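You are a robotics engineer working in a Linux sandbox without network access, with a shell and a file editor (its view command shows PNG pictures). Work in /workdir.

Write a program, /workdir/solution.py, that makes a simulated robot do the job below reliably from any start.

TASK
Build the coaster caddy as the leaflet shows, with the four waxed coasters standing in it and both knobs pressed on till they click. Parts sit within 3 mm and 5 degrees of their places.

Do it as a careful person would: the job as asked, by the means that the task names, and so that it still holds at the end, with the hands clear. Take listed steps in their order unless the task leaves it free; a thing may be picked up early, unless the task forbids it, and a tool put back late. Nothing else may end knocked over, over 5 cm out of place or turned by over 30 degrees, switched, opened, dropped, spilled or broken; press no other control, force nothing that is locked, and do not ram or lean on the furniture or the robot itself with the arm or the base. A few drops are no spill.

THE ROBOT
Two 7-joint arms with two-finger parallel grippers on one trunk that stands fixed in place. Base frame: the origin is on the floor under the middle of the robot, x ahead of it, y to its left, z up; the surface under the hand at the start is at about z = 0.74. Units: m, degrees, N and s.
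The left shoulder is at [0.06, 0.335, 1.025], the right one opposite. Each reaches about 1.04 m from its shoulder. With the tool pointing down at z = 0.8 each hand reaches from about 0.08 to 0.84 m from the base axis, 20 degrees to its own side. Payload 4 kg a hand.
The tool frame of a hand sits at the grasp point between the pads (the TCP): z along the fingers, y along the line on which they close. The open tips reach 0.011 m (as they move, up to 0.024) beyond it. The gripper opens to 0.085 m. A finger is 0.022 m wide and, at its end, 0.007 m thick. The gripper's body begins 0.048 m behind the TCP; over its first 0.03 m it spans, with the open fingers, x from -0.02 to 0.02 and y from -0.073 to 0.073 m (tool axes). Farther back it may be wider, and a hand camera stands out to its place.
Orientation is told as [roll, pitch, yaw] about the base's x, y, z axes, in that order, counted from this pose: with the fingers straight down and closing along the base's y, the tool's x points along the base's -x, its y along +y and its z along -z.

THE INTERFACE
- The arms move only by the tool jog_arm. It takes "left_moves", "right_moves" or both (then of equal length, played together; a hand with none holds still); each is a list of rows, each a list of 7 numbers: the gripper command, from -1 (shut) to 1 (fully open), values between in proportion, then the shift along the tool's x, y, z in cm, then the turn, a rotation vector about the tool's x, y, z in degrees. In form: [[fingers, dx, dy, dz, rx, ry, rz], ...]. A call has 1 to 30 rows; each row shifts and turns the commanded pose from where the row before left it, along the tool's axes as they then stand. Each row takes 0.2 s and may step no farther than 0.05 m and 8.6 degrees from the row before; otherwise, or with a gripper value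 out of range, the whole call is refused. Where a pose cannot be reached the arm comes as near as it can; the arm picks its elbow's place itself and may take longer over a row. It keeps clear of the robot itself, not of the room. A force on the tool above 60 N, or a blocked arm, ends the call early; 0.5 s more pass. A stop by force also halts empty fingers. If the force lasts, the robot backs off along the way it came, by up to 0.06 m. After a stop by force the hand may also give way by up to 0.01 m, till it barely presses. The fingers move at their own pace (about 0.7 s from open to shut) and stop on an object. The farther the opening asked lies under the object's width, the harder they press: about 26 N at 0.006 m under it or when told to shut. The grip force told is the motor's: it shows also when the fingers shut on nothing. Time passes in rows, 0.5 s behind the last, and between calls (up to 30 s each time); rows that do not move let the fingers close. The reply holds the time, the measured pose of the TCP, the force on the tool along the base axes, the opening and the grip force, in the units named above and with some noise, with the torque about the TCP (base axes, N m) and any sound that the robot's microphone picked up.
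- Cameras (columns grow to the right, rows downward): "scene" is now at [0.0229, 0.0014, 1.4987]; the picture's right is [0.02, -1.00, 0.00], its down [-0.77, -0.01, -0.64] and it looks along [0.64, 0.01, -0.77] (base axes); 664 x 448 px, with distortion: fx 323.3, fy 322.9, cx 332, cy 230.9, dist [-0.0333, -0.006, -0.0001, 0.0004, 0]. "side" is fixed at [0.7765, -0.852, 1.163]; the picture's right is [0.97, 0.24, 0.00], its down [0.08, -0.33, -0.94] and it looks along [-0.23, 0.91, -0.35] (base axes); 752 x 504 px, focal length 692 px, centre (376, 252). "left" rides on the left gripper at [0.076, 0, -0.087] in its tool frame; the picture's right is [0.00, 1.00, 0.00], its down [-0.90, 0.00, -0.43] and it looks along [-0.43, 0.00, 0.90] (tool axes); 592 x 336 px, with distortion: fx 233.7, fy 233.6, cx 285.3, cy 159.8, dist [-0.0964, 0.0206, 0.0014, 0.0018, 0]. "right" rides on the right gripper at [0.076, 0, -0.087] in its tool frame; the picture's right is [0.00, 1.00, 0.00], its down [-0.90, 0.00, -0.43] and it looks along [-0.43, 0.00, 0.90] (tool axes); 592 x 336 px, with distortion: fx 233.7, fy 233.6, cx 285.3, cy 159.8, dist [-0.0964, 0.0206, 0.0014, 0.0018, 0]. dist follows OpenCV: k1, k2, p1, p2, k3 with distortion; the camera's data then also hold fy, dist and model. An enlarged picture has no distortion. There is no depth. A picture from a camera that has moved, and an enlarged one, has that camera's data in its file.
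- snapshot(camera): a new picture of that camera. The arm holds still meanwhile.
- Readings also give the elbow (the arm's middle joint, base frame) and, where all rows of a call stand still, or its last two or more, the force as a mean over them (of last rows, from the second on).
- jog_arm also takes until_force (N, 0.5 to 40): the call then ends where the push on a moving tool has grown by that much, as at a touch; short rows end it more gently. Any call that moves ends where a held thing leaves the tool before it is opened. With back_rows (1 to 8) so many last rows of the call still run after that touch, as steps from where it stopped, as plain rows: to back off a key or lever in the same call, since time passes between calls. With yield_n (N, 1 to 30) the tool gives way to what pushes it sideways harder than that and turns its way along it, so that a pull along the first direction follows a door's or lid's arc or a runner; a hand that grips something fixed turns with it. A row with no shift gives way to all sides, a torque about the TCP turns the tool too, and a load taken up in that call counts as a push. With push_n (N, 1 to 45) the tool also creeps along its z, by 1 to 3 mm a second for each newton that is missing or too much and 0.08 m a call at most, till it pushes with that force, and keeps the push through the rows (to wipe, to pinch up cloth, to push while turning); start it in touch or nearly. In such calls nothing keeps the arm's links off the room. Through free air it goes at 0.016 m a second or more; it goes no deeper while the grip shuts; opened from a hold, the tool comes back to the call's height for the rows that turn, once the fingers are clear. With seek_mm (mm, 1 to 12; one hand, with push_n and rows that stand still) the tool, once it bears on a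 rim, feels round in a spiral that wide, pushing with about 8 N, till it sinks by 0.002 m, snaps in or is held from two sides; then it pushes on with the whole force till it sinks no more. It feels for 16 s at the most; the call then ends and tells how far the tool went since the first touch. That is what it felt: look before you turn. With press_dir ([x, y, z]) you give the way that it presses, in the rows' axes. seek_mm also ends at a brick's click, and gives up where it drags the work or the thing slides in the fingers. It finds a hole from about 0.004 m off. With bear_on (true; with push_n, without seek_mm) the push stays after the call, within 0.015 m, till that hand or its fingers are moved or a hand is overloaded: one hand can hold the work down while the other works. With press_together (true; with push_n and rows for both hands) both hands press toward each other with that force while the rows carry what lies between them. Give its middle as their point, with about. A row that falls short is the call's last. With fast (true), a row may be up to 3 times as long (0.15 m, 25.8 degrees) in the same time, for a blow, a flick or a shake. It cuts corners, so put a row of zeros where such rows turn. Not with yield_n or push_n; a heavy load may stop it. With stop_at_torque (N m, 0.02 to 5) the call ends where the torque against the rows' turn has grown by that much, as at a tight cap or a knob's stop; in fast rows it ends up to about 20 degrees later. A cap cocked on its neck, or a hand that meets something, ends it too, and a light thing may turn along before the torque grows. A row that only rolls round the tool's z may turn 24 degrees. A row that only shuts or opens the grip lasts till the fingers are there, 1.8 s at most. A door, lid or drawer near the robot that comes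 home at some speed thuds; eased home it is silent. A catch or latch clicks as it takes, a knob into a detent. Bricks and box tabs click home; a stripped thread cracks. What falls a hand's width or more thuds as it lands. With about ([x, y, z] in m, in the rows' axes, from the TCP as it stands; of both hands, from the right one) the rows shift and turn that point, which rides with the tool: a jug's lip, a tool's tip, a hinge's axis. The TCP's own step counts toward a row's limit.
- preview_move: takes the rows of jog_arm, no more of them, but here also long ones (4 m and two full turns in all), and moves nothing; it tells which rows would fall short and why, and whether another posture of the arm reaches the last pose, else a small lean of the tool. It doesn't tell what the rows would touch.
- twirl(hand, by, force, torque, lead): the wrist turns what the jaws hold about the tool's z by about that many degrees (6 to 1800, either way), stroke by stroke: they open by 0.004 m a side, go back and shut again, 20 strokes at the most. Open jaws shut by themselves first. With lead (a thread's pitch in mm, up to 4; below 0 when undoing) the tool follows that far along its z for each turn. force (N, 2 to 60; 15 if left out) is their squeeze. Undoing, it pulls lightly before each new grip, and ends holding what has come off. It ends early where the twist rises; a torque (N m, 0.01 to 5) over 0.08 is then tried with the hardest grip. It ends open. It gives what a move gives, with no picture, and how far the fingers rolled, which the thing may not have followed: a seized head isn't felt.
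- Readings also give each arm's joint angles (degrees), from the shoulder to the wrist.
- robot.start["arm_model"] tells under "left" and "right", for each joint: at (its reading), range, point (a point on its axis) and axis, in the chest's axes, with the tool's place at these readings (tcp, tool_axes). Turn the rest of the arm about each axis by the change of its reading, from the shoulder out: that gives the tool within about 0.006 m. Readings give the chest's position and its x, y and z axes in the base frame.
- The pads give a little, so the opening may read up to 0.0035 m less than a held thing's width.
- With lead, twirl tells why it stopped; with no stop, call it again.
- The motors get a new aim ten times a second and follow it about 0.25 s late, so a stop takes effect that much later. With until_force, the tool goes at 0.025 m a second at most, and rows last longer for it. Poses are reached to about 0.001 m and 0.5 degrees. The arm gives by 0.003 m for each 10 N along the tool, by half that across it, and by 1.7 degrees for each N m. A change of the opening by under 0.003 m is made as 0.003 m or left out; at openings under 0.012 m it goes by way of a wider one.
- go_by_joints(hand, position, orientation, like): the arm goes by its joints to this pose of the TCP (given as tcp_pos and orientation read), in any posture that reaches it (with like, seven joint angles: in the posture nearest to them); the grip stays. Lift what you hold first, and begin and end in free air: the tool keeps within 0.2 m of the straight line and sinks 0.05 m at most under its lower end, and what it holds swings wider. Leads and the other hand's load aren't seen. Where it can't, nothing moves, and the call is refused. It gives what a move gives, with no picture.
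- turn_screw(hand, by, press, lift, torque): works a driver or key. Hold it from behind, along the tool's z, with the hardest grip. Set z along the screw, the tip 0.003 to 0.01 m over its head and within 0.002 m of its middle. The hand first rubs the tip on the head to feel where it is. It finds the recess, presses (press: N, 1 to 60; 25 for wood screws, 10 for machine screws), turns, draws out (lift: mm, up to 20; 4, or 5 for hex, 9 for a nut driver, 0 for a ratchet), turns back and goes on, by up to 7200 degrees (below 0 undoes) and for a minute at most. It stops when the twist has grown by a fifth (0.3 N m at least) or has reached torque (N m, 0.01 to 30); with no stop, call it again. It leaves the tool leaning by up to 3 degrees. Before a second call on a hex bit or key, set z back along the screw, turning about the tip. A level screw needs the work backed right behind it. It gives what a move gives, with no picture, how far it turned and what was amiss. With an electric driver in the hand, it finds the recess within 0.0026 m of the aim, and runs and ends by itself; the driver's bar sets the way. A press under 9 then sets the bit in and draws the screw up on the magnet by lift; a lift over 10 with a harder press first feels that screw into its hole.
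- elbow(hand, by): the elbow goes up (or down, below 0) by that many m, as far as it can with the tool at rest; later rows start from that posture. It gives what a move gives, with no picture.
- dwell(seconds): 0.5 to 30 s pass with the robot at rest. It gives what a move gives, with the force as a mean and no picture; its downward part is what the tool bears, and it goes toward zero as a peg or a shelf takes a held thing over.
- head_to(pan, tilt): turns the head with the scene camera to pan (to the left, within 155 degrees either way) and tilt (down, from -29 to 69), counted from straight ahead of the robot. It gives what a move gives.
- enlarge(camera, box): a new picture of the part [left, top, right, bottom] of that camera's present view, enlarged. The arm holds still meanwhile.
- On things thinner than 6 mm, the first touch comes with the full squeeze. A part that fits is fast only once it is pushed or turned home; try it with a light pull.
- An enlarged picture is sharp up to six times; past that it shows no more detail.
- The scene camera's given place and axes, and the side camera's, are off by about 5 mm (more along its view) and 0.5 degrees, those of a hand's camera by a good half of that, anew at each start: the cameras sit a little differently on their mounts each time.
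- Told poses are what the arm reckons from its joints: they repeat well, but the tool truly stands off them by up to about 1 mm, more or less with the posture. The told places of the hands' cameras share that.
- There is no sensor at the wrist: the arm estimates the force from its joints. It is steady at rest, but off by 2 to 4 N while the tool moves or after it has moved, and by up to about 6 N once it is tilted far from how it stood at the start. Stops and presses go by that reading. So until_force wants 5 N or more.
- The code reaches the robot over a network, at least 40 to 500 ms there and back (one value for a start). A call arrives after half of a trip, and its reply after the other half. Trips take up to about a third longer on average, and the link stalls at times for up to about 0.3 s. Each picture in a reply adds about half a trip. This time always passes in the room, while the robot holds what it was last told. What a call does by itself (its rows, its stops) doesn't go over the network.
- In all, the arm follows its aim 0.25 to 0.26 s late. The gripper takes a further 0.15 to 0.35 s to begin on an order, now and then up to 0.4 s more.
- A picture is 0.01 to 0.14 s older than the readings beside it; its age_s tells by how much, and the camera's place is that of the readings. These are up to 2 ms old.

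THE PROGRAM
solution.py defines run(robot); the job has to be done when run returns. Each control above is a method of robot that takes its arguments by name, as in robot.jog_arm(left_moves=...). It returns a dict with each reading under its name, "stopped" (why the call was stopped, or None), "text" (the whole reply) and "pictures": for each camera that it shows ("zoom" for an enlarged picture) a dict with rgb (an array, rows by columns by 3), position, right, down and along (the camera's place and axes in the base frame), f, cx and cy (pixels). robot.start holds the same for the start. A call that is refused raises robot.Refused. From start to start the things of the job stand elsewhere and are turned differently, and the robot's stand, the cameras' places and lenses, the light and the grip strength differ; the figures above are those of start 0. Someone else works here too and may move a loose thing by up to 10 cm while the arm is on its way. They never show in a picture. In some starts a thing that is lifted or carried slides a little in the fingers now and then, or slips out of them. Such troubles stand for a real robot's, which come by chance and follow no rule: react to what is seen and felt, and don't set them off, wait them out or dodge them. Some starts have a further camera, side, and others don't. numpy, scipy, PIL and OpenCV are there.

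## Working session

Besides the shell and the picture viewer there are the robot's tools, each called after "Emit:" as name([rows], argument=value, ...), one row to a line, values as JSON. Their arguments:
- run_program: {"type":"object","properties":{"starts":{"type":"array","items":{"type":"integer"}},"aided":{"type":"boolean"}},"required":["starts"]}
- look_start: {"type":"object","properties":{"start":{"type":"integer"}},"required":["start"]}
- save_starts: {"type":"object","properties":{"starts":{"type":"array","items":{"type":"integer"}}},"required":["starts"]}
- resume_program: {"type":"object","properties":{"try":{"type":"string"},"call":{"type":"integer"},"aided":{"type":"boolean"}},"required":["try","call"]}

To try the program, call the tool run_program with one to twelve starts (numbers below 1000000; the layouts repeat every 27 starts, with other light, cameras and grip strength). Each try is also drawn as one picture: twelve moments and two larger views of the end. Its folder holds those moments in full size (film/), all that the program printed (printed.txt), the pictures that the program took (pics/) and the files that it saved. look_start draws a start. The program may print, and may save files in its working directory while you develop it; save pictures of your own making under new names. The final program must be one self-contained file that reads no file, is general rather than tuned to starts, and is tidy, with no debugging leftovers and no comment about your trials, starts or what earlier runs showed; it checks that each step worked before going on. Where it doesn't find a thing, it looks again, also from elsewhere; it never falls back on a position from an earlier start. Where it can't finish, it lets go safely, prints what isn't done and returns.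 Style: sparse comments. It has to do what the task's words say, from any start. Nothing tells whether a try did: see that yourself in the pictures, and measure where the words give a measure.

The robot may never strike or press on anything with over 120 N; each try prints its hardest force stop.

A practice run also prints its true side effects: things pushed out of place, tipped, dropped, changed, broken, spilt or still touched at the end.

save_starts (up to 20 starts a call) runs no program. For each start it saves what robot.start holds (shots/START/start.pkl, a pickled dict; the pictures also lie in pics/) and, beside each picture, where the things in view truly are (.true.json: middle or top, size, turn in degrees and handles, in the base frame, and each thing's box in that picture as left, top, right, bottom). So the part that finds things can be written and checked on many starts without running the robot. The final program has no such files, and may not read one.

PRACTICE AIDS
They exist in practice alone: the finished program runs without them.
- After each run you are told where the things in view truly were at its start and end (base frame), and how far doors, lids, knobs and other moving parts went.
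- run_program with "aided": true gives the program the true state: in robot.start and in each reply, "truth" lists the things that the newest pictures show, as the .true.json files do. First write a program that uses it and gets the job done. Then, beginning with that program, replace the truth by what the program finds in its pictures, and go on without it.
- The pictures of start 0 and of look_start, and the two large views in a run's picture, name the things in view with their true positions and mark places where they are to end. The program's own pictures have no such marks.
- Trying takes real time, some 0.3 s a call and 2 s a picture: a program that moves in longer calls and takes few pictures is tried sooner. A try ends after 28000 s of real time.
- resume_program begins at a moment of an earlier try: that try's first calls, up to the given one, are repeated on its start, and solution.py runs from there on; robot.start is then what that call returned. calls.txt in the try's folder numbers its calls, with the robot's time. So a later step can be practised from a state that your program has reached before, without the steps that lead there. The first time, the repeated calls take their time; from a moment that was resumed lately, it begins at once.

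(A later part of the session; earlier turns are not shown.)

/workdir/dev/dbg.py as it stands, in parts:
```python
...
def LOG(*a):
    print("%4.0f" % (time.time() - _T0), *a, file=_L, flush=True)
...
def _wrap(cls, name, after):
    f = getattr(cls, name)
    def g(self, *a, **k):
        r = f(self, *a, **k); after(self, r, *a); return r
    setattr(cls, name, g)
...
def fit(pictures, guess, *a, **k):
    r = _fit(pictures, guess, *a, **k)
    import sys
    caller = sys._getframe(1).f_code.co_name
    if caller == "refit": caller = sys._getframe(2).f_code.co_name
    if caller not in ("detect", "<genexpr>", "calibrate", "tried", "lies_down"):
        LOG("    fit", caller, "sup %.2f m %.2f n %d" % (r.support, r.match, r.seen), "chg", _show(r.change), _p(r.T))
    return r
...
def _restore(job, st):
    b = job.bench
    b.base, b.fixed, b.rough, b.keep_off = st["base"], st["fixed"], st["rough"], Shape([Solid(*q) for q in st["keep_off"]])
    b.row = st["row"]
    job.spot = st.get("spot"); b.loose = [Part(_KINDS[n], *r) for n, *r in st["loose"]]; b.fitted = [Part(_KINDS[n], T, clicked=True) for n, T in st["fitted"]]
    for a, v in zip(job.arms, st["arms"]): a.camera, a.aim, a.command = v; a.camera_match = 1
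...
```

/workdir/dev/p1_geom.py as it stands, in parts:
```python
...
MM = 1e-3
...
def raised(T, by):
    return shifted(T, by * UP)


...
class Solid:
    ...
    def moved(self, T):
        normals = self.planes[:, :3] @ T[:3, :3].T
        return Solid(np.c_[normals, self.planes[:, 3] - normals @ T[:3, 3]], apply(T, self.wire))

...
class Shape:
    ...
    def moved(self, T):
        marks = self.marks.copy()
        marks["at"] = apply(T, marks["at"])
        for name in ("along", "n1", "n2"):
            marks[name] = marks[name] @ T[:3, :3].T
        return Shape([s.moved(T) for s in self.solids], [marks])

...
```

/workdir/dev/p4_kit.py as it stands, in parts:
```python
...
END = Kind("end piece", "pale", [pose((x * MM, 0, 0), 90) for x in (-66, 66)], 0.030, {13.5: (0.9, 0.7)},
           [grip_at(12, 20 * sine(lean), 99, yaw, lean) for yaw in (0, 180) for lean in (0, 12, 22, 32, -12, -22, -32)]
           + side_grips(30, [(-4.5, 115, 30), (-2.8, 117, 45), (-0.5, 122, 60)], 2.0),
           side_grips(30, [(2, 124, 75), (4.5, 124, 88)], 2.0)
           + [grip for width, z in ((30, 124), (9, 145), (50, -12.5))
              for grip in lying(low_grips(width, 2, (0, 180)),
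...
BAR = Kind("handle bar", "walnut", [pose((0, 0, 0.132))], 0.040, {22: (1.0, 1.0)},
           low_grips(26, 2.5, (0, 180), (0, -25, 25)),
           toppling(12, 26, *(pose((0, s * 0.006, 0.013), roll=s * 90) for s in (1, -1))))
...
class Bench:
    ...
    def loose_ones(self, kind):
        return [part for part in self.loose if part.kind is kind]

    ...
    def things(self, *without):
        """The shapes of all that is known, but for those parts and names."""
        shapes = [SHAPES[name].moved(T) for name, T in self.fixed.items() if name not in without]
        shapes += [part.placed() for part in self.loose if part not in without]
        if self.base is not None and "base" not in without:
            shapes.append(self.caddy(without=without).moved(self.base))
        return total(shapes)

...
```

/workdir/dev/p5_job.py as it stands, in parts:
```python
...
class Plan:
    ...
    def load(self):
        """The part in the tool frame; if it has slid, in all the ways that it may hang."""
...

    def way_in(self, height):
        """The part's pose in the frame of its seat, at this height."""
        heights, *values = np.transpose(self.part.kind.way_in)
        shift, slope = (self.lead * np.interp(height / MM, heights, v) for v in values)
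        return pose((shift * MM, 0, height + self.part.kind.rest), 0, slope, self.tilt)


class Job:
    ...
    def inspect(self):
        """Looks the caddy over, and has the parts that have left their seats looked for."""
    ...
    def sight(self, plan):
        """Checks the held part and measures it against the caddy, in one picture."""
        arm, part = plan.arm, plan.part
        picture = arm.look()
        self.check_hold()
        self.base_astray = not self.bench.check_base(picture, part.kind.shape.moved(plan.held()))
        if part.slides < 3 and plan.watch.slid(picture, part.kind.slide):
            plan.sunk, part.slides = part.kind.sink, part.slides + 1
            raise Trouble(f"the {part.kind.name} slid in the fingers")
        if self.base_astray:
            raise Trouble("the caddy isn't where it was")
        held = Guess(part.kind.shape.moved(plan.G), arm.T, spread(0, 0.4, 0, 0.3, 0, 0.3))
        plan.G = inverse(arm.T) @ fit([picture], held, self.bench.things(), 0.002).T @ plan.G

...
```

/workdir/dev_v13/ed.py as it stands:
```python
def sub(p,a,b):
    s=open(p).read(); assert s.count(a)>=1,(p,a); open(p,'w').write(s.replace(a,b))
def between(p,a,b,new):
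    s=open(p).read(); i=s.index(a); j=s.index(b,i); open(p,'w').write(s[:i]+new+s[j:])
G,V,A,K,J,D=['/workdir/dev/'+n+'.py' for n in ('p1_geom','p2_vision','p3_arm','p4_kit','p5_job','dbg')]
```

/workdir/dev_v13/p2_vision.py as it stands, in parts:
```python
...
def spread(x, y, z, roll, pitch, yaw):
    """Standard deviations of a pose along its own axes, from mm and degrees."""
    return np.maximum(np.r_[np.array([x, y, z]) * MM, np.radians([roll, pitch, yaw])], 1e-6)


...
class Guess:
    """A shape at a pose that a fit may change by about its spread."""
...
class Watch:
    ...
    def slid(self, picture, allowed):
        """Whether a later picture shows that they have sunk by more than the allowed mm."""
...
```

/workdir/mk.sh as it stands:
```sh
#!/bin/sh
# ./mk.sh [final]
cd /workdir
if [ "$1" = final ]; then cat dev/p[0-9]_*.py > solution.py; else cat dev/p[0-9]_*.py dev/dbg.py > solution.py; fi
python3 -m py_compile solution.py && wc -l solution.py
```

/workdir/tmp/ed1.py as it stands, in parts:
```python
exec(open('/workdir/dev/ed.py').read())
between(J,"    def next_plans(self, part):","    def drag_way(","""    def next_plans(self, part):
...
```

```bash
cd /workdir && cat dev/sunk_test.py; cat dev/dbg.py; grep -n "class Watch" -A45 dev/p2_vision.py; grep -n "^def fit" -A70 dev/p2_vision.py
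```

```text
exec(open('/workdir/dev/alias_test.py').read().split("if __name__")[0])
import re,collections
rows=[]
for f in sorted(glob.glob('/workdir/runs/06[0-9]_*/log.txt')+glob.glob('/workdir/runs/07[0-2]_*/log.txt')):
    L=open(f).read().split('\n'); last=None
    for i,l in enumerate(L):
        m=re.search(r'#(\d+) (snapshot|enlarge) (\w+)',l)
        if m: last=int(m[1])
        m=re.search(r'(SLIDE|held) \[ \d \] weight ([\d.]+)',l)
        if m:
            hs=[]
            for l2 in L[i+1:]:
                if 'STATE' in l2 or 'snapshot' in l2: break
                q=re.search(r'at \[.*\] h (-?[\d.]+)',l2)
                if q: hs.append(float(q[1]))
            rows.append((f[:-7]+'p%03d.pkl'%last,m[1],float(m[2]),hs[-1] if hs else None,len(hs)))
out=[]
for f,verdict,w,h,n in rows[int(sys.argv[1])::2]:
    if not os.path.exists(f): continue
    st=pickle.load(open(f,'rb'))
    if not st['held'] or st['held'][1] not in sys.argv[2:]: continue
    st,b,p,scr=load(f); T=[T for s,T,w in st['hand'] if s==st['held'][0]][0]; shape=SHAPES[st['held'][1]].moved(st['held'][2])
    t=time.time()
    ms=[fit([p],Guess(shape,raised(T,-s*MM),spread(0.5,0.4,1.2,0.3,0.5,0.3)),b.things(),0.002).match for s in range(0,28,3)]
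    out.append((f[14:],st['held'][1],verdict,w,h,n,ms,time.time()-t))
pickle.dump(out,open('/workdir/tmp/sk%s.pkl'%sys.argv[1],'wb'))


# ---- development hooks (not part of the final program)
import pickle, time, traceback, warnings
warnings.filterwarnings("ignore", message="Gimbal")
_L = open("log.txt", "w")
_T0 = time.time()
np.set_printoptions(precision=2, suppress=True, linewidth=220)
def LOG(*a):
    print("%4.0f" % (time.time() - _T0), *a, file=_L, flush=True)
def _show(v): return np.r_[v[:3] * 1000, np.degrees(v[3:])]
def _p(T): return "(%.1f %.1f %.1f | %s)" % (*(T[:3, 3] * 1000), np.round(Rotation.from_matrix(T[:3, :3]).as_euler("xyz", degrees=True), 1))
_N = [0, 0]
_JOB = [None]
class _Spy:
    def __init__(s, robot):
        s._r = robot; s.start = robot.start; s.Refused = robot.Refused; s.truth = robot.start.get("truth")
    def __getattr__(s, name):
        f = getattr(s._r, name)
        def call(**k):
            _N[0] += 1
            try:
                r = f(**k)
            except s.Refused as e:
                LOG("  #%d" % _N[0], name, "REFUSED", e); raise
            if name == "jog_arm":
                side = "left" if "left_moves" in k else "right"
                extra = {a: b for a, b in k.items() if not a.endswith("moves")}
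                known = ("clock", "left_", "right_", "chest", "head", "left joints", "right joints")
                rest = [l for l in r["text"].split("\n") if l.strip() and not l.startswith(known) and not l.startswith("truth")]
                LOG("  #%d t%.0f" % (_N[0], r["clock"]), side[0], len(k[side + "_moves"]), extra or "", r[side + "_tcp_pos"], r[side + "_orientation"], "F", r[side + "_force"], "w", r[side + "_gripper_width"], "J", np.round(r[side + "_joint angles"]).astype(int), "STOP" if r["stopped"] else "", " ".join(rest).replace("the force on the tool changed by as much as was asked; the commanded pose now lies on the row's line, as far along as the tool got", "F")[:400])
            elif name == "preview_move":
                LOG("  #%d" % _N[0], "preview", r["text"][:160].replace("\n", " "))
            elif name in ("snapshot", "enlarge"):
                s.truth = r.get("truth")
                LOG("  #%d" % _N[0], name, k.get("camera"))
            return r
        return call
def _wrap(cls, name, after):
    f = getattr(cls, name)
    def g(self, *a, **k):
        r = f(self, *a, **k); after(self, r, *a); return r
    setattr(cls, name, g)
def _state(tag, picture):
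    job = _JOB[0]; b = job.bench
    st = dict(tag=tag, call=_N[0], data=picture.data, T=picture.T, hand=[(a.side, a.T, a.width) for a in job.arms], base=b.base, fixed=dict(b.fixed), rough=set(b.rough),
              loose=[(p.kind.name, p.T, p.rough) for p in b.loose], fitted=[(p.kind.name, p.T) for p in b.fitted],
              held=job.holding and (job.holding.arm.side, job.holding.part.kind.name, job.holding.G), row=b.row, spot=job.spot, truth=job.robot.truth)
    pickle.dump(st, open("p%03d.pkl" % _N[0], "wb"))
_wrap(Arm, "look", lambda s, r: _state(s.side, r))
_wrap(Job, "overview", lambda s, r, *a: _state("scene", r))
_cal = Arm.calibrate
def _cal2(s, data):
    m = s.camera_match; _cal(s, data)
    if m != s.camera_match: LOG("calibrate", s.side, round(s.camera_match, 2), _show(untwist(inverse(CAMERA) @ s.camera)))
Arm.calibrate = _cal2
_wrap(Job, "choose", lambda s, r, *a: LOG("PLAN", r.part.kind.name, type(r.grip).__name__, r.arm.side, "cost %.2f" % r.cost, "part", _p(r.part.T), "grip", _p(r.grip.T @ DOWN), "rock %.0f" % gap(r.grip.rock, np.eye(4))[1], "seat", r.seat is not None and _p(r.seat), r.tilt))
_fit = fit
def fit(pictures, guess, *a, **k):
    r = _fit(pictures, guess, *a, **k)
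    import sys
    caller = sys._getframe(1).f_code.co_name
    if caller == "refit": caller = sys._getframe(2).f_code.co_name
    if caller not in ("detect", "<genexpr>", "calibrate", "tried", "lies_down"):
        LOG("    fit", caller, "sup %.2f m %.2f n %d" % (r.support, r.match, r.seen), "chg", _show(r.change), _p(r.T))
    return r
def _truth(s, r, *a):
    for t in s.robot.truth or []:
        if "caddy" in t["name"] and "leaflet" not in t["name"] or "waxed" in t["name"]:
            b = s.bench.base
            if norm(np.array(t["centre"][:2]) - b[:2, 3]) < 0.09:
                LOG("      true", t["name"], np.round(apply(inverse(b), t["centre"]) * 1000, 1), "yaw", round(wrap(t["yaw"] - heading(b)), 1), "tilt", t["tilt"])
_wrap(Job, "sits_right", _truth)
def _held_truth(s, r, *a):
    arm, part, G = a[0].arm, a[0].part, a[0].G
    mid = {"end piece": 0.071, "rail": 0.011, "coaster": 0.0475, "handle bar": 0.006, "knob": 0.011}[part.kind.name]
    c = apply(arm.T @ G, (0, 0, mid))
    ts = [t for t in s.robot.truth or [] if part.kind.name in t["name"]]
    if ts:
        t = min(ts, key=lambda t: norm(t["centre"] - c))
        bs = [u for u in s.robot.truth if u["name"] == "caddy base"]
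        eb = (bs[0]["centre"] - apply(s.bench.base, (0, 0, -0.01))) if bs else np.zeros(3)
        LOG("      HELD true-believed", np.round((t["centre"] - c) @ (arm.T @ G)[:3, :3] * 1000, 1), "tilt", t["tilt"], "rel", np.round((t["centre"] - c - eb) @ (arm.T @ G)[:3, :3] * 1000, 1))
_wrap(Watch, "slid", lambda s, r, *a: LOG("    SLIDE" if r else "    held", "[ %d ] weight %.2f" % (not r, s.weight.sum())))
_wrap(Arm, "go_home", lambda s, r, *a: LOG("NOTE home", s.side, s.joints, s.reply["stopped"], _p(s.T)))
_sight = Job.sight
def _sight2(self, plan):
    try: _sight(self, plan)
    finally: _held_truth(self, None, plan)
Job.sight = _sight2
def _touched(s, r, plan):
    LOG("NOTE touch", r); s.robot.snapshot(camera=plan.arm.side) if s.robot.truth else 0; _truth(s, r)
_wrap(Job, "press_home", _touched)
_wrap(Bench, "lies_down", lambda s, r, *a: r and LOG("NOTE lies down"))
_wrap(Job, "feel_top", lambda s, r, *a: LOG("NOTE proud %.1f" % (r * 1000)))
_wrap(Job, "pushes", lambda s, r, *a: LOG("NOTE pushes", [(e, a.side, _p(T @ DOWN)) for e, a, T in r]))
_wrap(Job, "standing", lambda s, r, *a: LOG("      at", r[0], "h %.1f" % (r[1] * 1000)))
_KINDS = {k.name: k for k in STEPS}
def _dump(job):
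    b = job.bench
    pickle.dump(dict(base=b.base, fixed=b.fixed, rough=b.rough, row=b.row, keep_off=[(q.planes, q.wire) for q in b.keep_off.solids],
                     loose=[(p.kind.name, p.T, p.rough, p.stray) for p in b.loose], fitted=[(p.kind.name, p.T) for p in b.fitted], spot=job.spot,
                     arms=[(a.camera, a.aim, a.command) for a in job.arms]), open("s%03d.pkl" % _N[0], "wb"))
    LOG("STATE at call", _N[0])
def _restore(job, st):
    b = job.bench
    b.base, b.fixed, b.rough, b.keep_off = st["base"], st["fixed"], st["rough"], Shape([Solid(*q) for q in st["keep_off"]])
    b.row = st["row"]
    job.spot = st.get("spot"); b.loose = [Part(_KINDS[n], *r) for n, *r in st["loose"]]; b.fitted = [Part(_KINDS[n], T, clicked=True) for n, T in st["fitted"]]
    for a, v in zip(job.arms, st["arms"]): a.camera, a.aim, a.command = v; a.camera_match = 1
_fit_one = Job.fit_one
def _fit_one2(self, kind):
    _dump(self); return _fit_one(self, kind)
Job.fit_one = _fit_one2
def _located(s, r, pictures, kind, spot):
    b = s
    LOG("LOCATED", kind.name, r, "loose", [(_p(p.T), np.round(p.middle() * 1000, 1)) for p in b.loose if p.stray], "fitted", len(b.fitted))
    LOG("      truth", [(t["centre"], t.get("yaw"), t.get("tilt")) for t in _JOB[0].robot.truth or [] if kind.name in t["name"]])
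_wrap(Bench, "find_stray", _located)
_loc = locate
def locate(*a):
    r = _loc(*a); LOG("  locate", r and "score %.2f match %.2f n %d %s" % (r.score, r.match, r.seen, _p(r.T))); return r

_wrap(Bench, "gone", lambda s, r, pics, part: LOG("NOTE gone?", part.kind.name, r))
_wrap(Bench, "best_rival", lambda s, r, *a: r and LOG("NOTE rival sup %.2f m %.2f" % (r.support, r.match), _p(r.T)))
_init = Job.__init__
def _init2(self, robot):
    _JOB[0] = self; _init(self, robot)
Job.__init__ = _init2
_tinit = Trouble.__init__
Trouble.__init__ = lambda s, *a: ("couldn't be taken" in a[0] or LOG("TROUBLE", *a), _tinit(s, *a))[1]
_run = run
def run(robot):
    spy = _Spy(robot)
    _run(spy)
    if _JOB[0].bench.free_seats(KNOB) and spy.truth:
        for cam in ("left", "right", "scene"):
            r = spy.snapshot(camera=cam)
            LOG("FINAL", cam, [(t["name"], t["centre"], t.get("yaw"), t.get("tilt")) for t in r["truth"] if "caddy" in t["name"] or "waxed" in t["name"]])
    LOG("end")
310:class Watch:
311-    """The outline of a held part's ends as it shows just after the grasp."""
312-
313-    def __init__(self, picture, placed, screens):
314-        marks = picture.visible(placed, screens)
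315-        view = picture.eye - marks["at"]
316-        marks = marks[(marks["n1"] * view).sum(1) * (marks["n2"] * view).sum(1) < 0]
317-        pixels, _, across = picture.normals(marks)
318-        sink = ((picture.project(marks["at"] - MM * UP) - pixels) * across).sum(1)
319-        inward = ((picture.project(marks["at"] - MM * (marks["n1"] + marks["n2"])) - pixels) * across).sum(1)
320-        _, found, strength = picture.edges_near(marks, 3)
321-        best = np.arange(len(marks)), strength.argmax(1)
322-        self.ends = Shape(marks=[marks]).moved(inverse(picture.T))
323-        self.at, self.sink, self.inward = found[best], sink, np.sign(inward)
324-        self.weight = (sink * self.inward > 0.5) * abs(sink) * marks["share"] * ramp(strength[best], 0.03, 0.1)
325-
326-    def slid(self, picture, allowed):
327-        """Whether a later picture shows that they have sunk by more than the allowed mm."""
328-        if self.weight.sum() < 0.3:
329-            return False
330-        marks = self.ends.moved(picture.T).marks
331-        across, found, strength = picture.edges_near(marks, 14)
332-        sunk = (found - self.at[:, None]) / np.where(self.weight > 0, self.sink, 1)[:, None]
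333-        edge_there = (strength * ((sunk > -1.5) & (sunk < allowed))).max(1) > 0.03
334-        within = picture.project(marks["at"]) + across * (self.at + allowed * self.sink + 2 * self.inward)[:, None]
335-        wood_there = sample(picture.woods["pale"] + picture.woods["walnut"], within[None])[0]
336-        return min(np.average(there, weights=self.weight) for there in (edge_there, wood_there)) < 0.25
337-
338-
339-class Evidence:
340-    """Rates many poses of a part at once, by the edges and the wood in a picture that known things don't explain."""
341-
342-    def __init__(self, picture, shape, wood, screens, same_wood):
343-        self.picture, self.depth = picture, picture.depth(screens).ravel()
344-        known, marks = np.zeros_like(picture.edges), picture.visible(screens, Shape())
345-        pixels, along, across = picture.normals(marks)
346-        for turn, step in product((-1, 0, 1), (-1.3, 0, 1.3)):
347-            x, y = np.clip(pixels + step * along, 0, picture.size - 1).round().astype(int).T
348-            known[(direction_of(*across.T) + turn) % 8, y, x] = 1
349-        self.edges = picture.edges * (1 - 0.8 * np.array([cv2.dilate(layer, np.ones((5, 5))) for layer in known]))
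350-        wood = cv2.morphologyEx(picture.woods[wood], cv2.MORPH_CLOSE, np.ones((7, 7)))
351-        self.new = cv2.erode(picture.without(wood, same_wood), np.ones((3, 3)))
352-        self.wood = np.maximum(wood, ramp(picture.rgb[..., 1], 55, 40))  # shaded faces have no colour
353-        weights = np.cumsum(shape.marks["share"] * np.where(shape.marks["smooth"], 0.1, 1.0))
354-        marks = shape.marks[np.searchsorted(weights, np.linspace(0.5, 71.5, 72) / 72 * weights[-1])]
355-        self.at, self.along, self.n1, self.n2 = (marks[name].T.astype(np.float32) for name in EDGE.names[:4])
199:def fit(pictures, guess, screens=Shape(), reach=0.004):
200-    """Moves the guess till its edges lie on the pictures' edges."""
201-    prior = guess.spread ** -2.0
202-    for window in [reach * 0.55 ** k for k in range(9) if reach * 0.55 ** k > 0.001] + [0.001, 0.0008]:
203-        placed = guess.placed()
204-        table = np.vstack([measure(picture, guess.T, placed, screens, window) for picture in pictures])
205-        levers, (found, strength, noise, width, share) = table[:, :6], table[:, 6:].T
206-        clear = strength ** 2 / (strength ** 2 + 0.03 ** 2)
207-        move = np.zeros(6)
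208-        for soft in (3.0, 2.0, 1.5, 1.5):
209-            miss = (found - levers @ move) / (soft * np.maximum(noise, width / 3))
210-            weight = clear * share / noise ** 2 / (1 + miss ** 2) ** 2
211-            move = np.linalg.solve(levers.T @ (levers * weight[:, None]) + np.diag(prior),
212-                                   levers.T @ (weight * found) - prior * guess.change)
213-        guess.T, guess.change = guess.T @ twist(move), guess.change + move
214-    guess.seen = len(table)
215-    if guess.seen:
216-        guess.support = np.mean((strength > 0.02) & (abs(found) < 2.5 * noise))
217-        guess.match = np.average(clear * np.exp(-0.25 * (found / noise) ** 2), weights=share)
218-    return guess
219-
220-
221-def search(picture, shape, T, span, turn, screens=Shape(), step=0.002):
222-    """The shift in T's own x and y, and the turn about its z, that best lay the shape on edges."""
223-    layers = widened(picture.edges, max(1.5, step / picture.pixel_size(T[:3, 3])))
224-    grid = np.arange(-int(span / step), int(span / step) + 1) * step
225-    shifts = np.array([(x, y, 0.0) for x in grid for y in grid if np.hypot(x, y) <= span]) @ T[:3, :3].T
226-    angle = np.degrees(1.5 * step / max(norm(shape.marks["at"][:, :2]).max(), step))
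227-    best = (0.0, T)
228-    for yaw in np.arange(-int(turn / angle), int(turn / angle) + 1) * angle:
229-        turned = T @ pose(yaw=yaw)
230-        marks = picture.visible(shape.moved(turned), screens)
231-        if len(marks) < 6:
232-            continue
233-        marks = marks[::1 + len(marks) // 160]
234-        layer = direction_of(*picture.normals(marks)[2].T)
235-        pixels = picture.project(marks["at"] + shifts[:, None]).round().astype(int)
236-        x, y = np.clip(pixels, 0, picture.size - 1).transpose(2, 0, 1)
237-        scores = (layers[layer, y, x] * picture.inside(pixels)) @ marks["share"] / marks["share"].sum()
238-        if scores.max() > best[0]:
239-            best = (scores.max(), shifted(turned, shifts[scores.argmax()]))
240-    return best
241-
242-
243-def probes(shape, off=0.013, level=True):
244-    """Points inside a shape, and a level ring or a whole shell round it."""
245-    corners = shape.points()
246-    cloud = np.random.default_rng(0).uniform(corners.min(0) - 0.02, corners.max(0) + 0.02, (6000, 3))
247-    core = cloud[shape.distance(cloud) < -0.002][:60]
248-    if level:
249-        cloud[:, 2] = core[:, 2].mean()
250-    return core, cloud[abs(shape.distance(cloud) - off) < 0.003][:40]
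251-
252-
253-def likeness(picture, image, points, places):
254-    pixels = picture.project(points + places[:, None])
255-    return (sample(image, pixels) * picture.inside(pixels, 0)).mean(1)
256-
257-
258-def detect(picture, shape, wood, rest, screens, places, body=None, turn=180):
259-    """The best fit of a shape that lies at one of these places on the bench as rest shows, or None.
260-
261-    The body is the part of the shape that is made of that wood. Its colour
262-    proposes poses, and the edges judge them.
263-    """
264-    image = picture.without(picture.woods[wood], screens)
265-    core, ring = probes((body or shape).moved(rest))
266-    places = places - (0, 0, TABLE)
267-    pixels = picture.project(places + core.mean(0))
268-    near = sample(cv2.dilate(image, np.ones((9, 9))), pixels[None])[0]
269-    places = places[(near > 0.5) & picture.inside(pixels)]
```

```bash
cd /workdir && cp -r dev dev_v14 && python3 - <<'E'
exec(open('/workdir/dev/ed.py').read())
sub(J,'''    def way_in(self, height):
        """The part's pose in the frame''','''    def hangs_low(self, picture, screens):
        """Whether the held part's edges fit best well below where it was taken."""
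        shape, loose = self.part.kind.shape.moved(self.G), spread(0.5, 0.4, 1.2, 0.3, 0.5, 0.3)
        matches = [fit([picture], Guess(shape, raised(self.arm.T, -sunk * MM), loose), screens, 0.002).match
                   for sunk in range(0, 28, 3)]
        return max(matches[3:]) > max(matches[:3]) + 0.05

    def way_in(self, height):
        """The part's pose in the frame''')
sub(J,'''        if part.slides < 3 and plan.watch.slid(picture, part.kind.slide):
''','''        if part.slides < 3 and (plan.watch.slid(picture, part.kind.slide)
                                or (part.kind is END and plan.hangs_low(picture, self.bench.things()))):
''')
sub(D,'''_wrap(Arm, "go_home"''','''_wrap(Plan, "hangs_low", lambda s, r, *a: r and LOG("NOTE hangs low"))
_wrap(Arm, "go_home"''')
E
python3 - <<'E'
import pickle,numpy as np
o=pickle.load(open('/workdir/tmp/sk0.pkl','rb'))+pickle.load(open('/workdir/tmp/sk1.pkl','rb'))
import collections
print(collections.Counter(r[1] for r in o))
rows=[(max(r[6][3:])-max(r[6][:3]),r) for r in o if r[1]=='end piece']
rows.sort(key=lambda x:-x[0])
for d,r in rows[:30]: print('%.2f'%d,r[0],r[2],r[3],r[4],np.round(r[6],2))
print(len(rows))
E
./mk.sh; awk 'length>120' dev/p[0-9]_*.py | head; grep -n "def gone" -B2 -A22 dev/p4_kit.py; cat dev/resume.sh; cat tmp/e5.py
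```

```text
Counter({'coaster': 356, 'rail': 186, 'knob': 133, 'handle bar': 70})
0
2479 solution.py
386-        return True
387-
388:    def gone(self, pictures, part):
389-        """Whether a part that has passed for fitted plainly isn't in its seat."""
390-        shape, seat, screens = part.kind.shape, self.base @ part.T, self.things(part)
391-        matches = [fit([picture], Guess(shape, seat, spread(1, 1, 1, 1, 1, 0.5)), screens, 0.002).match
392-                   for picture in pictures if shown(picture, shape.moved(seat), screens) > 0.5]
393-        return len(matches) > 1 and max(matches) < 0.42
394-
395-    def check_holders(self, picture):
396-        for name, (kind, _) in HOLDERS.items():
397-            T = self.fixed[name]
398-            parts = [part for part in self.loose_ones(kind) if part.rough]
399-            shape = SHAPES[name] + total(part.placed() for part in parts).moved(inverse(T))
400-            screens = self.things(name, *parts)
401-            if name in self.rough and len(picture.visible(shape.moved(T), screens)) > 150:
402-                found = refit(picture, shape, T, screens, 0.022, 4)
403-                if found.support > 0.5:
404-                    self.fixed[name] = found.T
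405-                    self.rough.discard(name)
406-                    for part in parts:
407-                        part.T, part.rough = found.T @ inverse(T) @ part.T, False
408-                    if name == "stand":  # the head's picture had the same error round about
409-                        by = pose((found.T - T)[:3, 3] * (1, 1, 0))
410-                        self.row, self.fixed["leaflet"] = by @ self.row, by @ self.fixed["leaflet"]
#!/bin/sh
# resume.sh RUN CALL [extra file]: dev build that takes up the state saved at that call
cd /workdir; cat dev/p[0-9]_*.py dev/dbg.py > solution.py
python3 - $1 $2 >> solution.py <<'P'
import sys,base64
d=base64.b64encode(open('/workdir/runs/%s/s%03d.pkl'%(sys.argv[1],int(sys.argv[2])),'rb').read()).decode()
print('import base64\n_ST = pickle.loads(base64.b64decode("%s"))\n_N[0] = %d\nJob.survey = lambda self: _restore(self, _ST)'%(d,int(sys.argv[2])))
P
[ -n "$3" ] && cat $3 >> solution.py
python3 -m py_compile solution.py

_ds = Job.do_step
def _ds2(self, kind):
    if kind in (RAIL, COASTER, BAR, KNOB): raise Trouble("enough")
    _ds(self, kind)
Job.do_step = _ds2
```

```bash
cd /workdir && ls runs | tail -16; grep -n "PLAN\|STATE" runs/070_start224/log.txt | cut -c1-90 | tail -12; sed -n 150,260p dev/p4_kit.py
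```

```text
068_start223
069_start218
070_start224
070_start225
070_start226
070_start227
070_start228
070_start229
070_start230
070_start231
070_start232
070_start233
070_start234
070_start235
071_start229
072_start229
289: 396 STATE at call 203
291: 398 PLAN coaster Grip right cost 4.38 part (434.2 102.8 745.0 | [ 0.   0.  -0.1]) gri
316: 439 STATE at call 226
318: 441 PLAN coaster Grip right cost 3.84 part (255.3 -124.5 740.0 | [ 0.  0. 60.]) grip 
360: 487 STATE at call 253
365: 494 PLAN coaster Grip left cost 5.01 part (434.3 148.8 745.0 | [ 0.   0.  -0.1]) grip
399: 546 STATE at call 281
401: 550 PLAN handle bar Grip left cost 1.69 part (249.5 -444.1 740.0 | [ 0.   0.  93.2]) 
432: 593 STATE at call 304
438: 651 PLAN knob Grip right cost 2.00 part (459.6 -482.6 740.0 | [ 0.  0. -0.]) grip (0.
473: 705 STATE at call 336
475: 720 PLAN knob Grip right cost 2.43 part (323.3 -369.8 740.0 | [ 0.  0. -0.]) grip (4.
    clicked: bool = False

    def placed(self):
        return self.kind.shape.moved(self.T)

    def middle(self):
        return apply(self.T, self.kind.shape.middle())

    def upright_grips(self):
        return [grip for grip in self.kind.grips + self.kind.spare_grips if grip.down[2, 2] > 0.9]

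    def flat_grips(self):
        return [grip for grip in self.kind.spare_grips if grip.down[2, 2] <= 0.9]

    def drags(self):
        axis = abs(self.T[2, :3]).argmax()
        normal, thick = self.T[:3, axis] * np.sign(self.T[2, axis]), np.ptp(self.kind.shape.points(), axis=0)[axis]
        top = self.middle() + normal * thick / 2
        flat = pose(top) @ turning(normal, UP) @ pose(-top) @ self.T
        along, placed = np.degrees(np.arctan2(flat[1, 0], flat[0, 0])), self.kind.shape.moved(flat)
        for opening, yaw, lean in product((0.07, 0.03, 0.0), range(0, 360, 15), (0, 20)):
            T = tool(top, along + yaw, lean) @ pose((0, 0, -finger_length(opening)))
            tips = top + np.outer((1, -1), T[:3, 1]) * (opening / 2 + 0.003) - 0.002 * UP
            if thick < 0.03 and normal[2] > 0.75 and placed.distance(tips).max() < 0:
                yield Drag(lean / 40 - 15 * opening, opening, inverse(flat) @ T,
                           rock=inverse(self.T) @ flat, down=pose(yaw=-along) @ flat, play=0.0)


def settled(kind, T):
    """A found pose, turned the most upright among like ones, and squared up if it lies on something level."""
    middle = pose(kind.shape.middle())
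    alike = {COASTER: [pose(pitch=a) for a in (0, 90, 180, 270)], BAR: [pose(), pose(roll=180)],
             KNOB: [pose(yaw=a) for a in range(360)]}.get(kind, [pose()])
    C = max((T @ middle @ R for R in alike), key=lambda C: C[2, 2] + 0.01 * C[2, 1])
    axis = np.abs(C[2, :3]).argmax()
    levelling = turning(C[:3, axis] * np.sign(C[2, axis]), UP)
    squared = shifted(levelling @ shifted(C, -C[:3, 3]), C[:3, 3]) @ inverse(middle)
    if kind.shape.apart(squared, C @ inverse(middle)) < 0.0035:
        for level in (TABLE, TABLE + 0.02, TABLE + 0.0055):
            drop = level - kind.shape.bottom(squared)
            if abs(drop) < 0.003:
                return raised(squared, drop)
    return C @ inverse(middle)


class Bench:
    """What is known of the things on the bench."""

    def __init__(self):
        self.base = None
        self.rough = {"base", "rack", "stand"}
        self.fixed = {}
        self.row = None  # the frame of the line of holders
        self.keep_off = Shape()
        self.unsure = Shape()  # where a lost part may be
        self.loose = []
        self.fitted = []  # parts with their poses on the base

    def caddy(self, wood=None, without=()):
        parts = total(part.placed() for part in self.fitted if wood in (None, part.kind.wood) and part not in without)
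        return parts if wood == "walnut" else SHAPES["base"] + parts

    def free_seats(self, kind):
        taken = [part.T for part in self.fitted if part.kind is kind]
        return [S for S in kind.seats if all(gap(S, T)[0] > 0.005 for T in taken)]

    def unclicked(self):
        return [part for part in self.fitted if part.kind is KNOB and not part.clicked]

    def next_kind(self):
        return next((kind for kind in STEPS if self.free_seats(kind)), KNOB if self.unclicked() else None)

    def loose_ones(self, kind):
        return [part for part in self.loose if part.kind is kind]

    def missing(self, kind):
        return len(self.free_seats(kind)) - len(self.loose_ones(kind))

    def sticks(self, part):
        """Whether a coaster stands between the rails without being home."""
        x, y, _ = apply(inverse(self.base), part.middle())
        return part.kind is COASTER and part.T[2, 2] > 0.9 and abs(x) < 0.055 and abs(y) < 0.025

    def things(self, *without):
        """The shapes of all that is known, but for those parts and names."""
        shapes = [SHAPES[name].moved(T) for name, T in self.fixed.items() if name not in without]
        shapes += [part.placed() for part in self.loose if part not in without]
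        if self.base is not None and "base" not in without:
            shapes.append(self.caddy(without=without).moved(self.base))
        return total(shapes)

    def obstacles(self):
        return self.things() + self.keep_off + self.unsure + LOW_THINGS

    def off_bench(self, points):
        """How far these points lie outside the part of the bench that belongs to this job."""
        u, v, _ = np.moveaxis(apply(inverse(self.row), points), -1, 0)
        return np.max([-0.535 - u, u - 0.22, -0.235 - v, v - 0.25], 0)

    def places(self, margin=0.06):
        """The places on that part of the bench, or within this margin of it."""
        return BENCH if self.row is None else BENCH[self.off_bench(BENCH) < margin]

    def free_places(self, part, down, margin):
        """Poses for a part that lies as given, well on the bench and clear of things."""
        ground = Relief(self.row, self.off_bench, (self.things(part) + self.keep_off, margin))
        spots = apply(self.row, MM * np.array(list(product(range(-490, 140, 20), range(-180, 120, 20), [0]))))
        places = []
        for turned in (pose(yaw=heading(self.row) + yaw) @ down for yaw in range(0, 360, 30)):
            points = spots[:, None] + apply(turned, part.kind.shape.points())
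            free = (ground.height(points) < TABLE).all(1) & (self.off_bench(points).max(1) < 0.03)
```

```bash
cd /workdir && cat > tmp/e8.py <<'E'

def _survey(self):
    _restore(self, _ST)
    b = self.bench
    bar = b.loose_ones(BAR)[0]; b.loose.remove(bar); bar.T = BAR.seats[0]; b.fitted.append(bar)
    self.inspect()
    LOG("NOTE after inspect", [p.kind.name for p in b.fitted], self.spot)
Job.survey = _survey
E
dev/resume.sh 070_start224 281 tmp/e8.py
```

```text
(no output)
```

Emit:
resume_program(try="070_start224", call=281)

```text
start 224: the program ran to its end; ended at 880 s after 170 calls; force stops 0; side effects: none; picture: runs/073_start224/film.png
truly, at the start (base frame, m): caddy base middle [0.403, -0.169, 0.75], turned -65.0 degrees; waxed coaster middle [0.435, 0.149, 0.792], turned 0.0 degrees; waxed coaster middle [0.435, 0.103, 0.792], turned 0.0 degrees; waxed coaster middle [0.435, 0.057, 0.792], turned 0.0 degrees; waxed coaster middle [0.435, 0.011, 0.792], turned 0.0 degrees; caddy end piece middle [0.435, -0.323, 0.83], turned -90.0 degrees; caddy rail middle [0.256, 0.03, 0.751], turned -84.0 degrees; caddy end piece middle [0.435, -0.387, 0.83], turned -90.0 degrees; caddy rail middle [0.311, 0.041, 0.751], turned 77.0 degrees; caddy handle bar middle [0.248, -0.444, 0.746], turned 93.0 degrees; caddy knob middle [0.46, -0.483, 0.751], turned 130.0 degrees; caddy knob middle [0.323, -0.371, 0.751], turned -129.0 degrees; red hose plug middle [0.395, -0.528, 0.747], turned -90.0 degrees; red hose plug middle [0.395, -0.582, 0.747], turned -90.0 degrees; green hose plug middle [0.395, -0.64, 0.747], turned -90.0 degrees; green hose plug middle [0.395, -0.694, 0.747], turned -90.0 degrees
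truly, at the end (base frame, m): caddy base middle [0.406, -0.169, 0.75], turned -66.0 degrees; waxed coaster middle [0.422, -0.205, 0.793], turned 25.0 degrees; waxed coaster middle [0.412, -0.18, 0.793], turned 24.0 degrees; waxed coaster middle [0.402, -0.157, 0.793], turned 24.0 degrees; waxed coaster middle [0.391, -0.133, 0.793], turned 24.0 degrees; caddy end piece middle [0.38, -0.109, 0.831], turned -66.0 degrees; caddy rail middle [0.356, -0.192, 0.787], turned -66.0 degrees; caddy end piece middle [0.433, -0.229, 0.831], turned -66.0 degrees; caddy rail middle [0.457, -0.146, 0.787], turned 114.0 degrees; caddy handle bar middle [0.406, -0.169, 0.898], turned 114.0 degrees; caddy knob middle [0.433, -0.229, 0.915], turned 157.0 degrees; caddy knob middle [0.38, -0.109, 0.915], turned -136.0 degrees; green trainer hose middle [0.303, -0.705, 0.744]; red trainer hose middle [0.303, -0.593, 0.744]; green hose plug middle [0.395, -0.694, 0.747], turned -90.0 degrees; green hose plug middle [0.395, -0.64, 0.747], turned -90.0 degrees
```

```bash
cd /workdir; grep -n "PLAN\|TROUBLE\|LOCATED\|STATE\|NOTE" runs/073_start224/log.txt | cut -c1-170
```

```text
18: 399 NOTE home right [13.4, 15.4, -2.2, 71.1, 0.6, 93.6, 14.7] None (470.0 -219.6 1140.1 | [180.    0.1  30.1])
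57: 425 NOTE gone? end piece False
61: 425 NOTE gone? end piece False
64: 425 NOTE gone? rail False
67: 425 NOTE gone? rail False
70: 425 NOTE gone? coaster False
73: 425 NOTE gone? coaster False
76: 425 NOTE gone? coaster False
79: 425 NOTE gone? coaster False
84: 425 NOTE gone? handle bar True
85: 425 NOTE after inspect ['end piece', 'end piece', 'rail', 'rail', 'coaster', 'coaster', 'coaster', 'coaster'] [ 0.41 -0.17  0.9 ]
122: 468 LOCATED handle bar True loose [('(183.8 -175.2 743.7 | [ 42.8   5.5 -96.3])', array([ 179.7, -175.2,  748.1]))] fitted 8
124: 468 STATE at call 339
125: 469 TROUBLE the handle bar can't be reached
157: 510 LOCATED handle bar True loose [('(248.1 -444.5 740.0 | [ 0.   0.  93.3])', array([ 248.1, -444.5,  746. ]))] fitted 8
159: 510 STATE at call 364
161: 517 PLAN handle bar Grip right cost 1.54 part (248.1 -444.5 740.0 | [ 0.   0.  93.3]) grip (-12.3 0.0 26.6 | [  0. -36.   0.]) rock 0 seat (0.0 0.0 132.0 | [0. 0. 0.
204: 569 STATE at call 388
206: 611 PLAN knob Grip right cost 2.09 part (460.0 -483.2 740.0 | [0. 0. 0.]) grip (0.0 0.0 28.0 | [  0.   0. -90.]) rock 0 seat (-66.0 0.0 144.0 | [  0.   0. -90.]) 0
238: 662 NOTE proud 1.1
241: 668 STATE at call 416
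243: 681 PLAN knob Grip right cost 2.45 part (323.1 -370.3 740.0 | [0. 0. 0.]) grip (4.4 -0.0 29.1 | [  0. -12. 180.]) rock 0 seat (66.0 0.0 144.0 | [   0.    0. -120.]) 
281: 739 NOTE proud 1.1
```

```bash
cd /workdir && sed -n 100,126p runs/073_start224/log.txt | cut -c1-200; sed -n 150,158p runs/073_start224/log.txt | cut -c1-200; grep -n "def find_stray" -A36 dev/p4_kit.py; grep -h "  locate" runs/0[5-7]*/log.txt | awk '{print $4,$6,$8}' | sort -n | head -40
```

```text
 450   #332 snapshot right
 450   #333 preview every row is in reach
 450   #334 preview every row is in reach
 451   #335 t620 r 1  [0.3417, -0.0396, 1.0412] [0.2, -30.0, -63.2] F [1.5, 0.7, -2.3] w 0.0847 J [74 25 15 83 19 89 55]  
 455   #336 t626 r 27  [0.4671, -0.289, 1.0418] [-3.1, -27.6, 123.8] F [-0.9, 0.0, 2.2] w 0.0847 J [ 21  31  52  83 -38 102 -25]  
 456   #337 t627 r 1  [0.4714, -0.2988, 1.0413] [-0.1, -30.0, 116.8] F [-1.6, 0.3, 1.0] w 0.0847 J [ 18  33  52  81 -40 105 -29]  
 457   #339 snapshot right
 458     fit check_base sup 0.82 m 0.65 n 1033 chg [-0.01  0.47 -0.55  0.14 -0.05 -0.05] (406.9 -168.8 759.4 | [ 0.1 -0.  -0. ])
 458     fit best_rival sup 0.82 m 0.65 n 1033 chg [-0.01  0.47 -0.55  0.14 -0.05 -0.05] (406.9 -168.8 759.4 | [ 0.1 -0.  -0. ])
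 460     fit best_rival sup 0.44 m 0.27 n 1002 chg [-0.59  0.78 -0.15  0.08  0.22 -0.9 ] (429.6 -217.5 759.9 | [0.1 0.2 0.7])
 460     fit best_rival sup 0.59 m 0.37 n 990 chg [-1.85  0.16 -0.25  0.02  0.03 -0.06] (417.7 -192.3 759.8 | [ 0.   0.  -0.1])
 460     fit best_rival sup 0.56 m 0.37 n 1045 chg [ 0.38  1.99 -0.24  0.02 -0.   -1.81] (396.6 -145.1 759.8 | [ 0.  -0.  -0.2])
 460     fit best_rival sup 0.49 m 0.33 n 972 chg [ 0.4   0.14  0.09  0.03  0.06 -0.32] (386.0 -121.2 760.1 | [ 0.   0.1 -0.3])
 460     fit check_base sup 0.84 m 0.65 n 1028 chg [-1.47 -0.65 -0.58 -0.1   0.29 -0.02] (405.4 -169.4 759.4 | [-0.1  0.3 -0. ])
 460     fit best_rival sup 0.84 m 0.65 n 1028 chg [ 0.53 -0.65 -0.56 -0.09  0.29 -0.02] (405.4 -169.4 759.4 | [-0.1  0.3 -0. ])
 462     fit best_rival sup 0.56 m 0.35 n 965 chg [-0.57 -0.04  0.37 -0.09  0.12 -0.26] (426.2 -216.9 760.4 | [-0.1  0.1 -0.3])
 462     fit best_rival sup 0.62 m 0.40 n 1004 chg [-2.32  0.03  0.22 -0.17  0.08 -1.61] (415.8 -193.2 760.2 | [-0.2  0.1 -0. ])
 463     fit best_rival sup 0.56 m 0.35 n 990 chg [ 1.66  1.59  0.35 -0.2   0.16 -1.63] (394.4 -146.1 760.4 | [-0.2  0.2 -0. ])
 463     fit best_rival sup 0.46 m 0.30 n 1006 chg [-0.58 -0.16  0.06 -0.26  0.16 -1.37] (383.6 -122.2 760.1 | [-0.3  0.1  0.2])
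 463     fit check_base sup 0.86 m 0.67 n 767 chg [ 0.41  1.43 -0.25  0.34  0.12  0.18] (405.9 -168.0 759.8 | [0.3 0.1 0.2])
 463     fit check_base sup 0.86 m 0.66 n 765 chg [ 0.76 -1.45 -0.69 -0.28  0.01 -0.12] (406.6 -169.5 759.3 | [-0.3  0.  -0.1])
 468   locate score 0.10 match 0.58 n 375 (183.8 -175.2 743.7 | [ 42.8   5.5 -96.3])
 468 LOCATED handle bar True loose [('(183.8 -175.2 743.7 | [ 42.8   5.5 -96.3])', array([ 179.7, -175.2,  748.1]))] fitted 8
 468       truth []
 468 STATE at call 339
 469 TROUBLE the handle bar can't be reached
 476   #340 preview every row is in reach
 503     fit best_rival sup 0.85 m 0.65 n 880 chg [-0.32  0.7  -1.05  0.13  0.07 -0.04] (405.9 -169.0 758.9 | [ 0.1  0.1 -0. ])
 505     fit best_rival sup 0.41 m 0.25 n 944 chg [-2.97 -1.27  0.32  0.1   0.06 -0.69] (424.3 -213.5 760.3 | [ 0.1  0.1 -2.3])
 505     fit best_rival sup 0.56 m 0.37 n 949 chg [-3.54  0.6  -0.3  -0.07 -0.13  1.54] (415.1 -191.9 759.7 | [-0.1 -0.1 -0.1])
 505     fit best_rival sup 0.62 m 0.39 n 852 chg [-3.29 -0.1  -0.46 -0.3   0.07  0.51] (393.9 -145.3 759.5 | [-0.3  0.1 -1.1])
 506     fit best_rival sup 0.51 m 0.32 n 780 chg [ 1.72  1.13 -1.92  0.03  0.01 -0.38] (388.2 -122.5 758.1 | [ 0.  0. -2.])
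 506     fit check_base sup 0.90 m 0.69 n 641 chg [-0.16 -0.14 -0.55  0.25  0.1  -0.2 ] (405.7 -169.1 759.4 | [ 0.2  0.1 -0.2])
 510   locate score 0.24 match 0.72 n 494 (248.1 -444.5 738.7 | [-0.4 -0.3 93.3])
 510 LOCATED handle bar True loose [('(248.1 -444.5 740.0 | [ 0.   0.  93.3])', array([ 248.1, -444.5,  746. ]))] fitted 8
 510       truth []
460:    def find_stray(self, pictures, kind, spot):
461-        """Finds a part however it lies near this spot, and notes it as loose, or as fitted if it is in its seat."""
462-        other_wood = [part for part in self.loose if part.kind.wood != kind.wood]
463-        same_wood = self.things(*self.fixed, "base", *other_wood) + self.caddy(kind.wood).moved(self.base)
464-        found = locate(pictures, kind.shape, kind.wood, self.resting_poses(kind, spot), self.things(), same_wood)
465-        borne = kind.shape.bottom(found.T) < TABLE + 0.01 or clearance(found.placed(), self.things("leaflet")) < 0.008
466-        middle = apply(found.T, kind.shape.middle())
467-        on_leaflet = SHAPES["leaflet"].moved(self.fixed["leaflet"]).distance(middle[None])[0] < 0.012
468-        if found.score < 0.1 + 0.1 * on_leaflet or not borne or self.off_bench(middle) > 0.06:
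469-            return False  # the leaflet's drawings and the floor can look like a part
470-        T = found.T
471-        if kind is COASTER:
472-            front, back = (0.3 if amount is None else amount for amount in engraving(pictures, T, self.things()))
473-            T = T @ pose(yaw=180 * (back > front))
474-        T, self.unsure = settled(kind, T), Shape()
475-        for S, turn in product(self.free_seats(kind), (0, 180)):
476-            seat = S @ pose(yaw=heading(inverse(self.base @ S) @ T) if kind is KNOB else turn)
477-            if kind.shape.apart(self.base @ seat, T) < 0.0035:
478-                self.fitted.append(Part(kind, seat))
479-                return True
480-        self.loose.append(Part(kind, T, False, True))
481-        return True
0.01 0.34 343
0.01 0.54 4
0.03 0.54 434
0.03 0.72 14
0.03 0.77 4
0.04 0.38 52
0.04 0.46 132
0.04 0.57 42
0.05 0.44 444
0.05 0.45 279
0.05 0.47 111
0.06 0.31 328
0.06 0.66 14
0.07 0.48 414
0.07 0.52 43
0.09 0.48 527
0.09 0.84 11
0.10 0.43 105
0.10 0.44 46
0.10 0.45 500
0.10 0.48 506
0.10 0.50 521
0.10 0.51 510
0.10 0.51 520
0.10 0.52 481
0.10 0.55 484
0.10 0.58 375
0.10 0.62 101
0.11 0.51 508
0.11 0.55 493
0.11 0.65 450
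0.11 0.81 24
0.12 0.36 216
0.12 0.39 520
0.12 0.46 507
0.12 0.51 68
0.12 0.53 448
0.12 0.53 477
0.12 0.54 511
0.12 0.59 475
```

```bash
cd /workdir && ./mk.sh
```

```text
2479 solution.py
```

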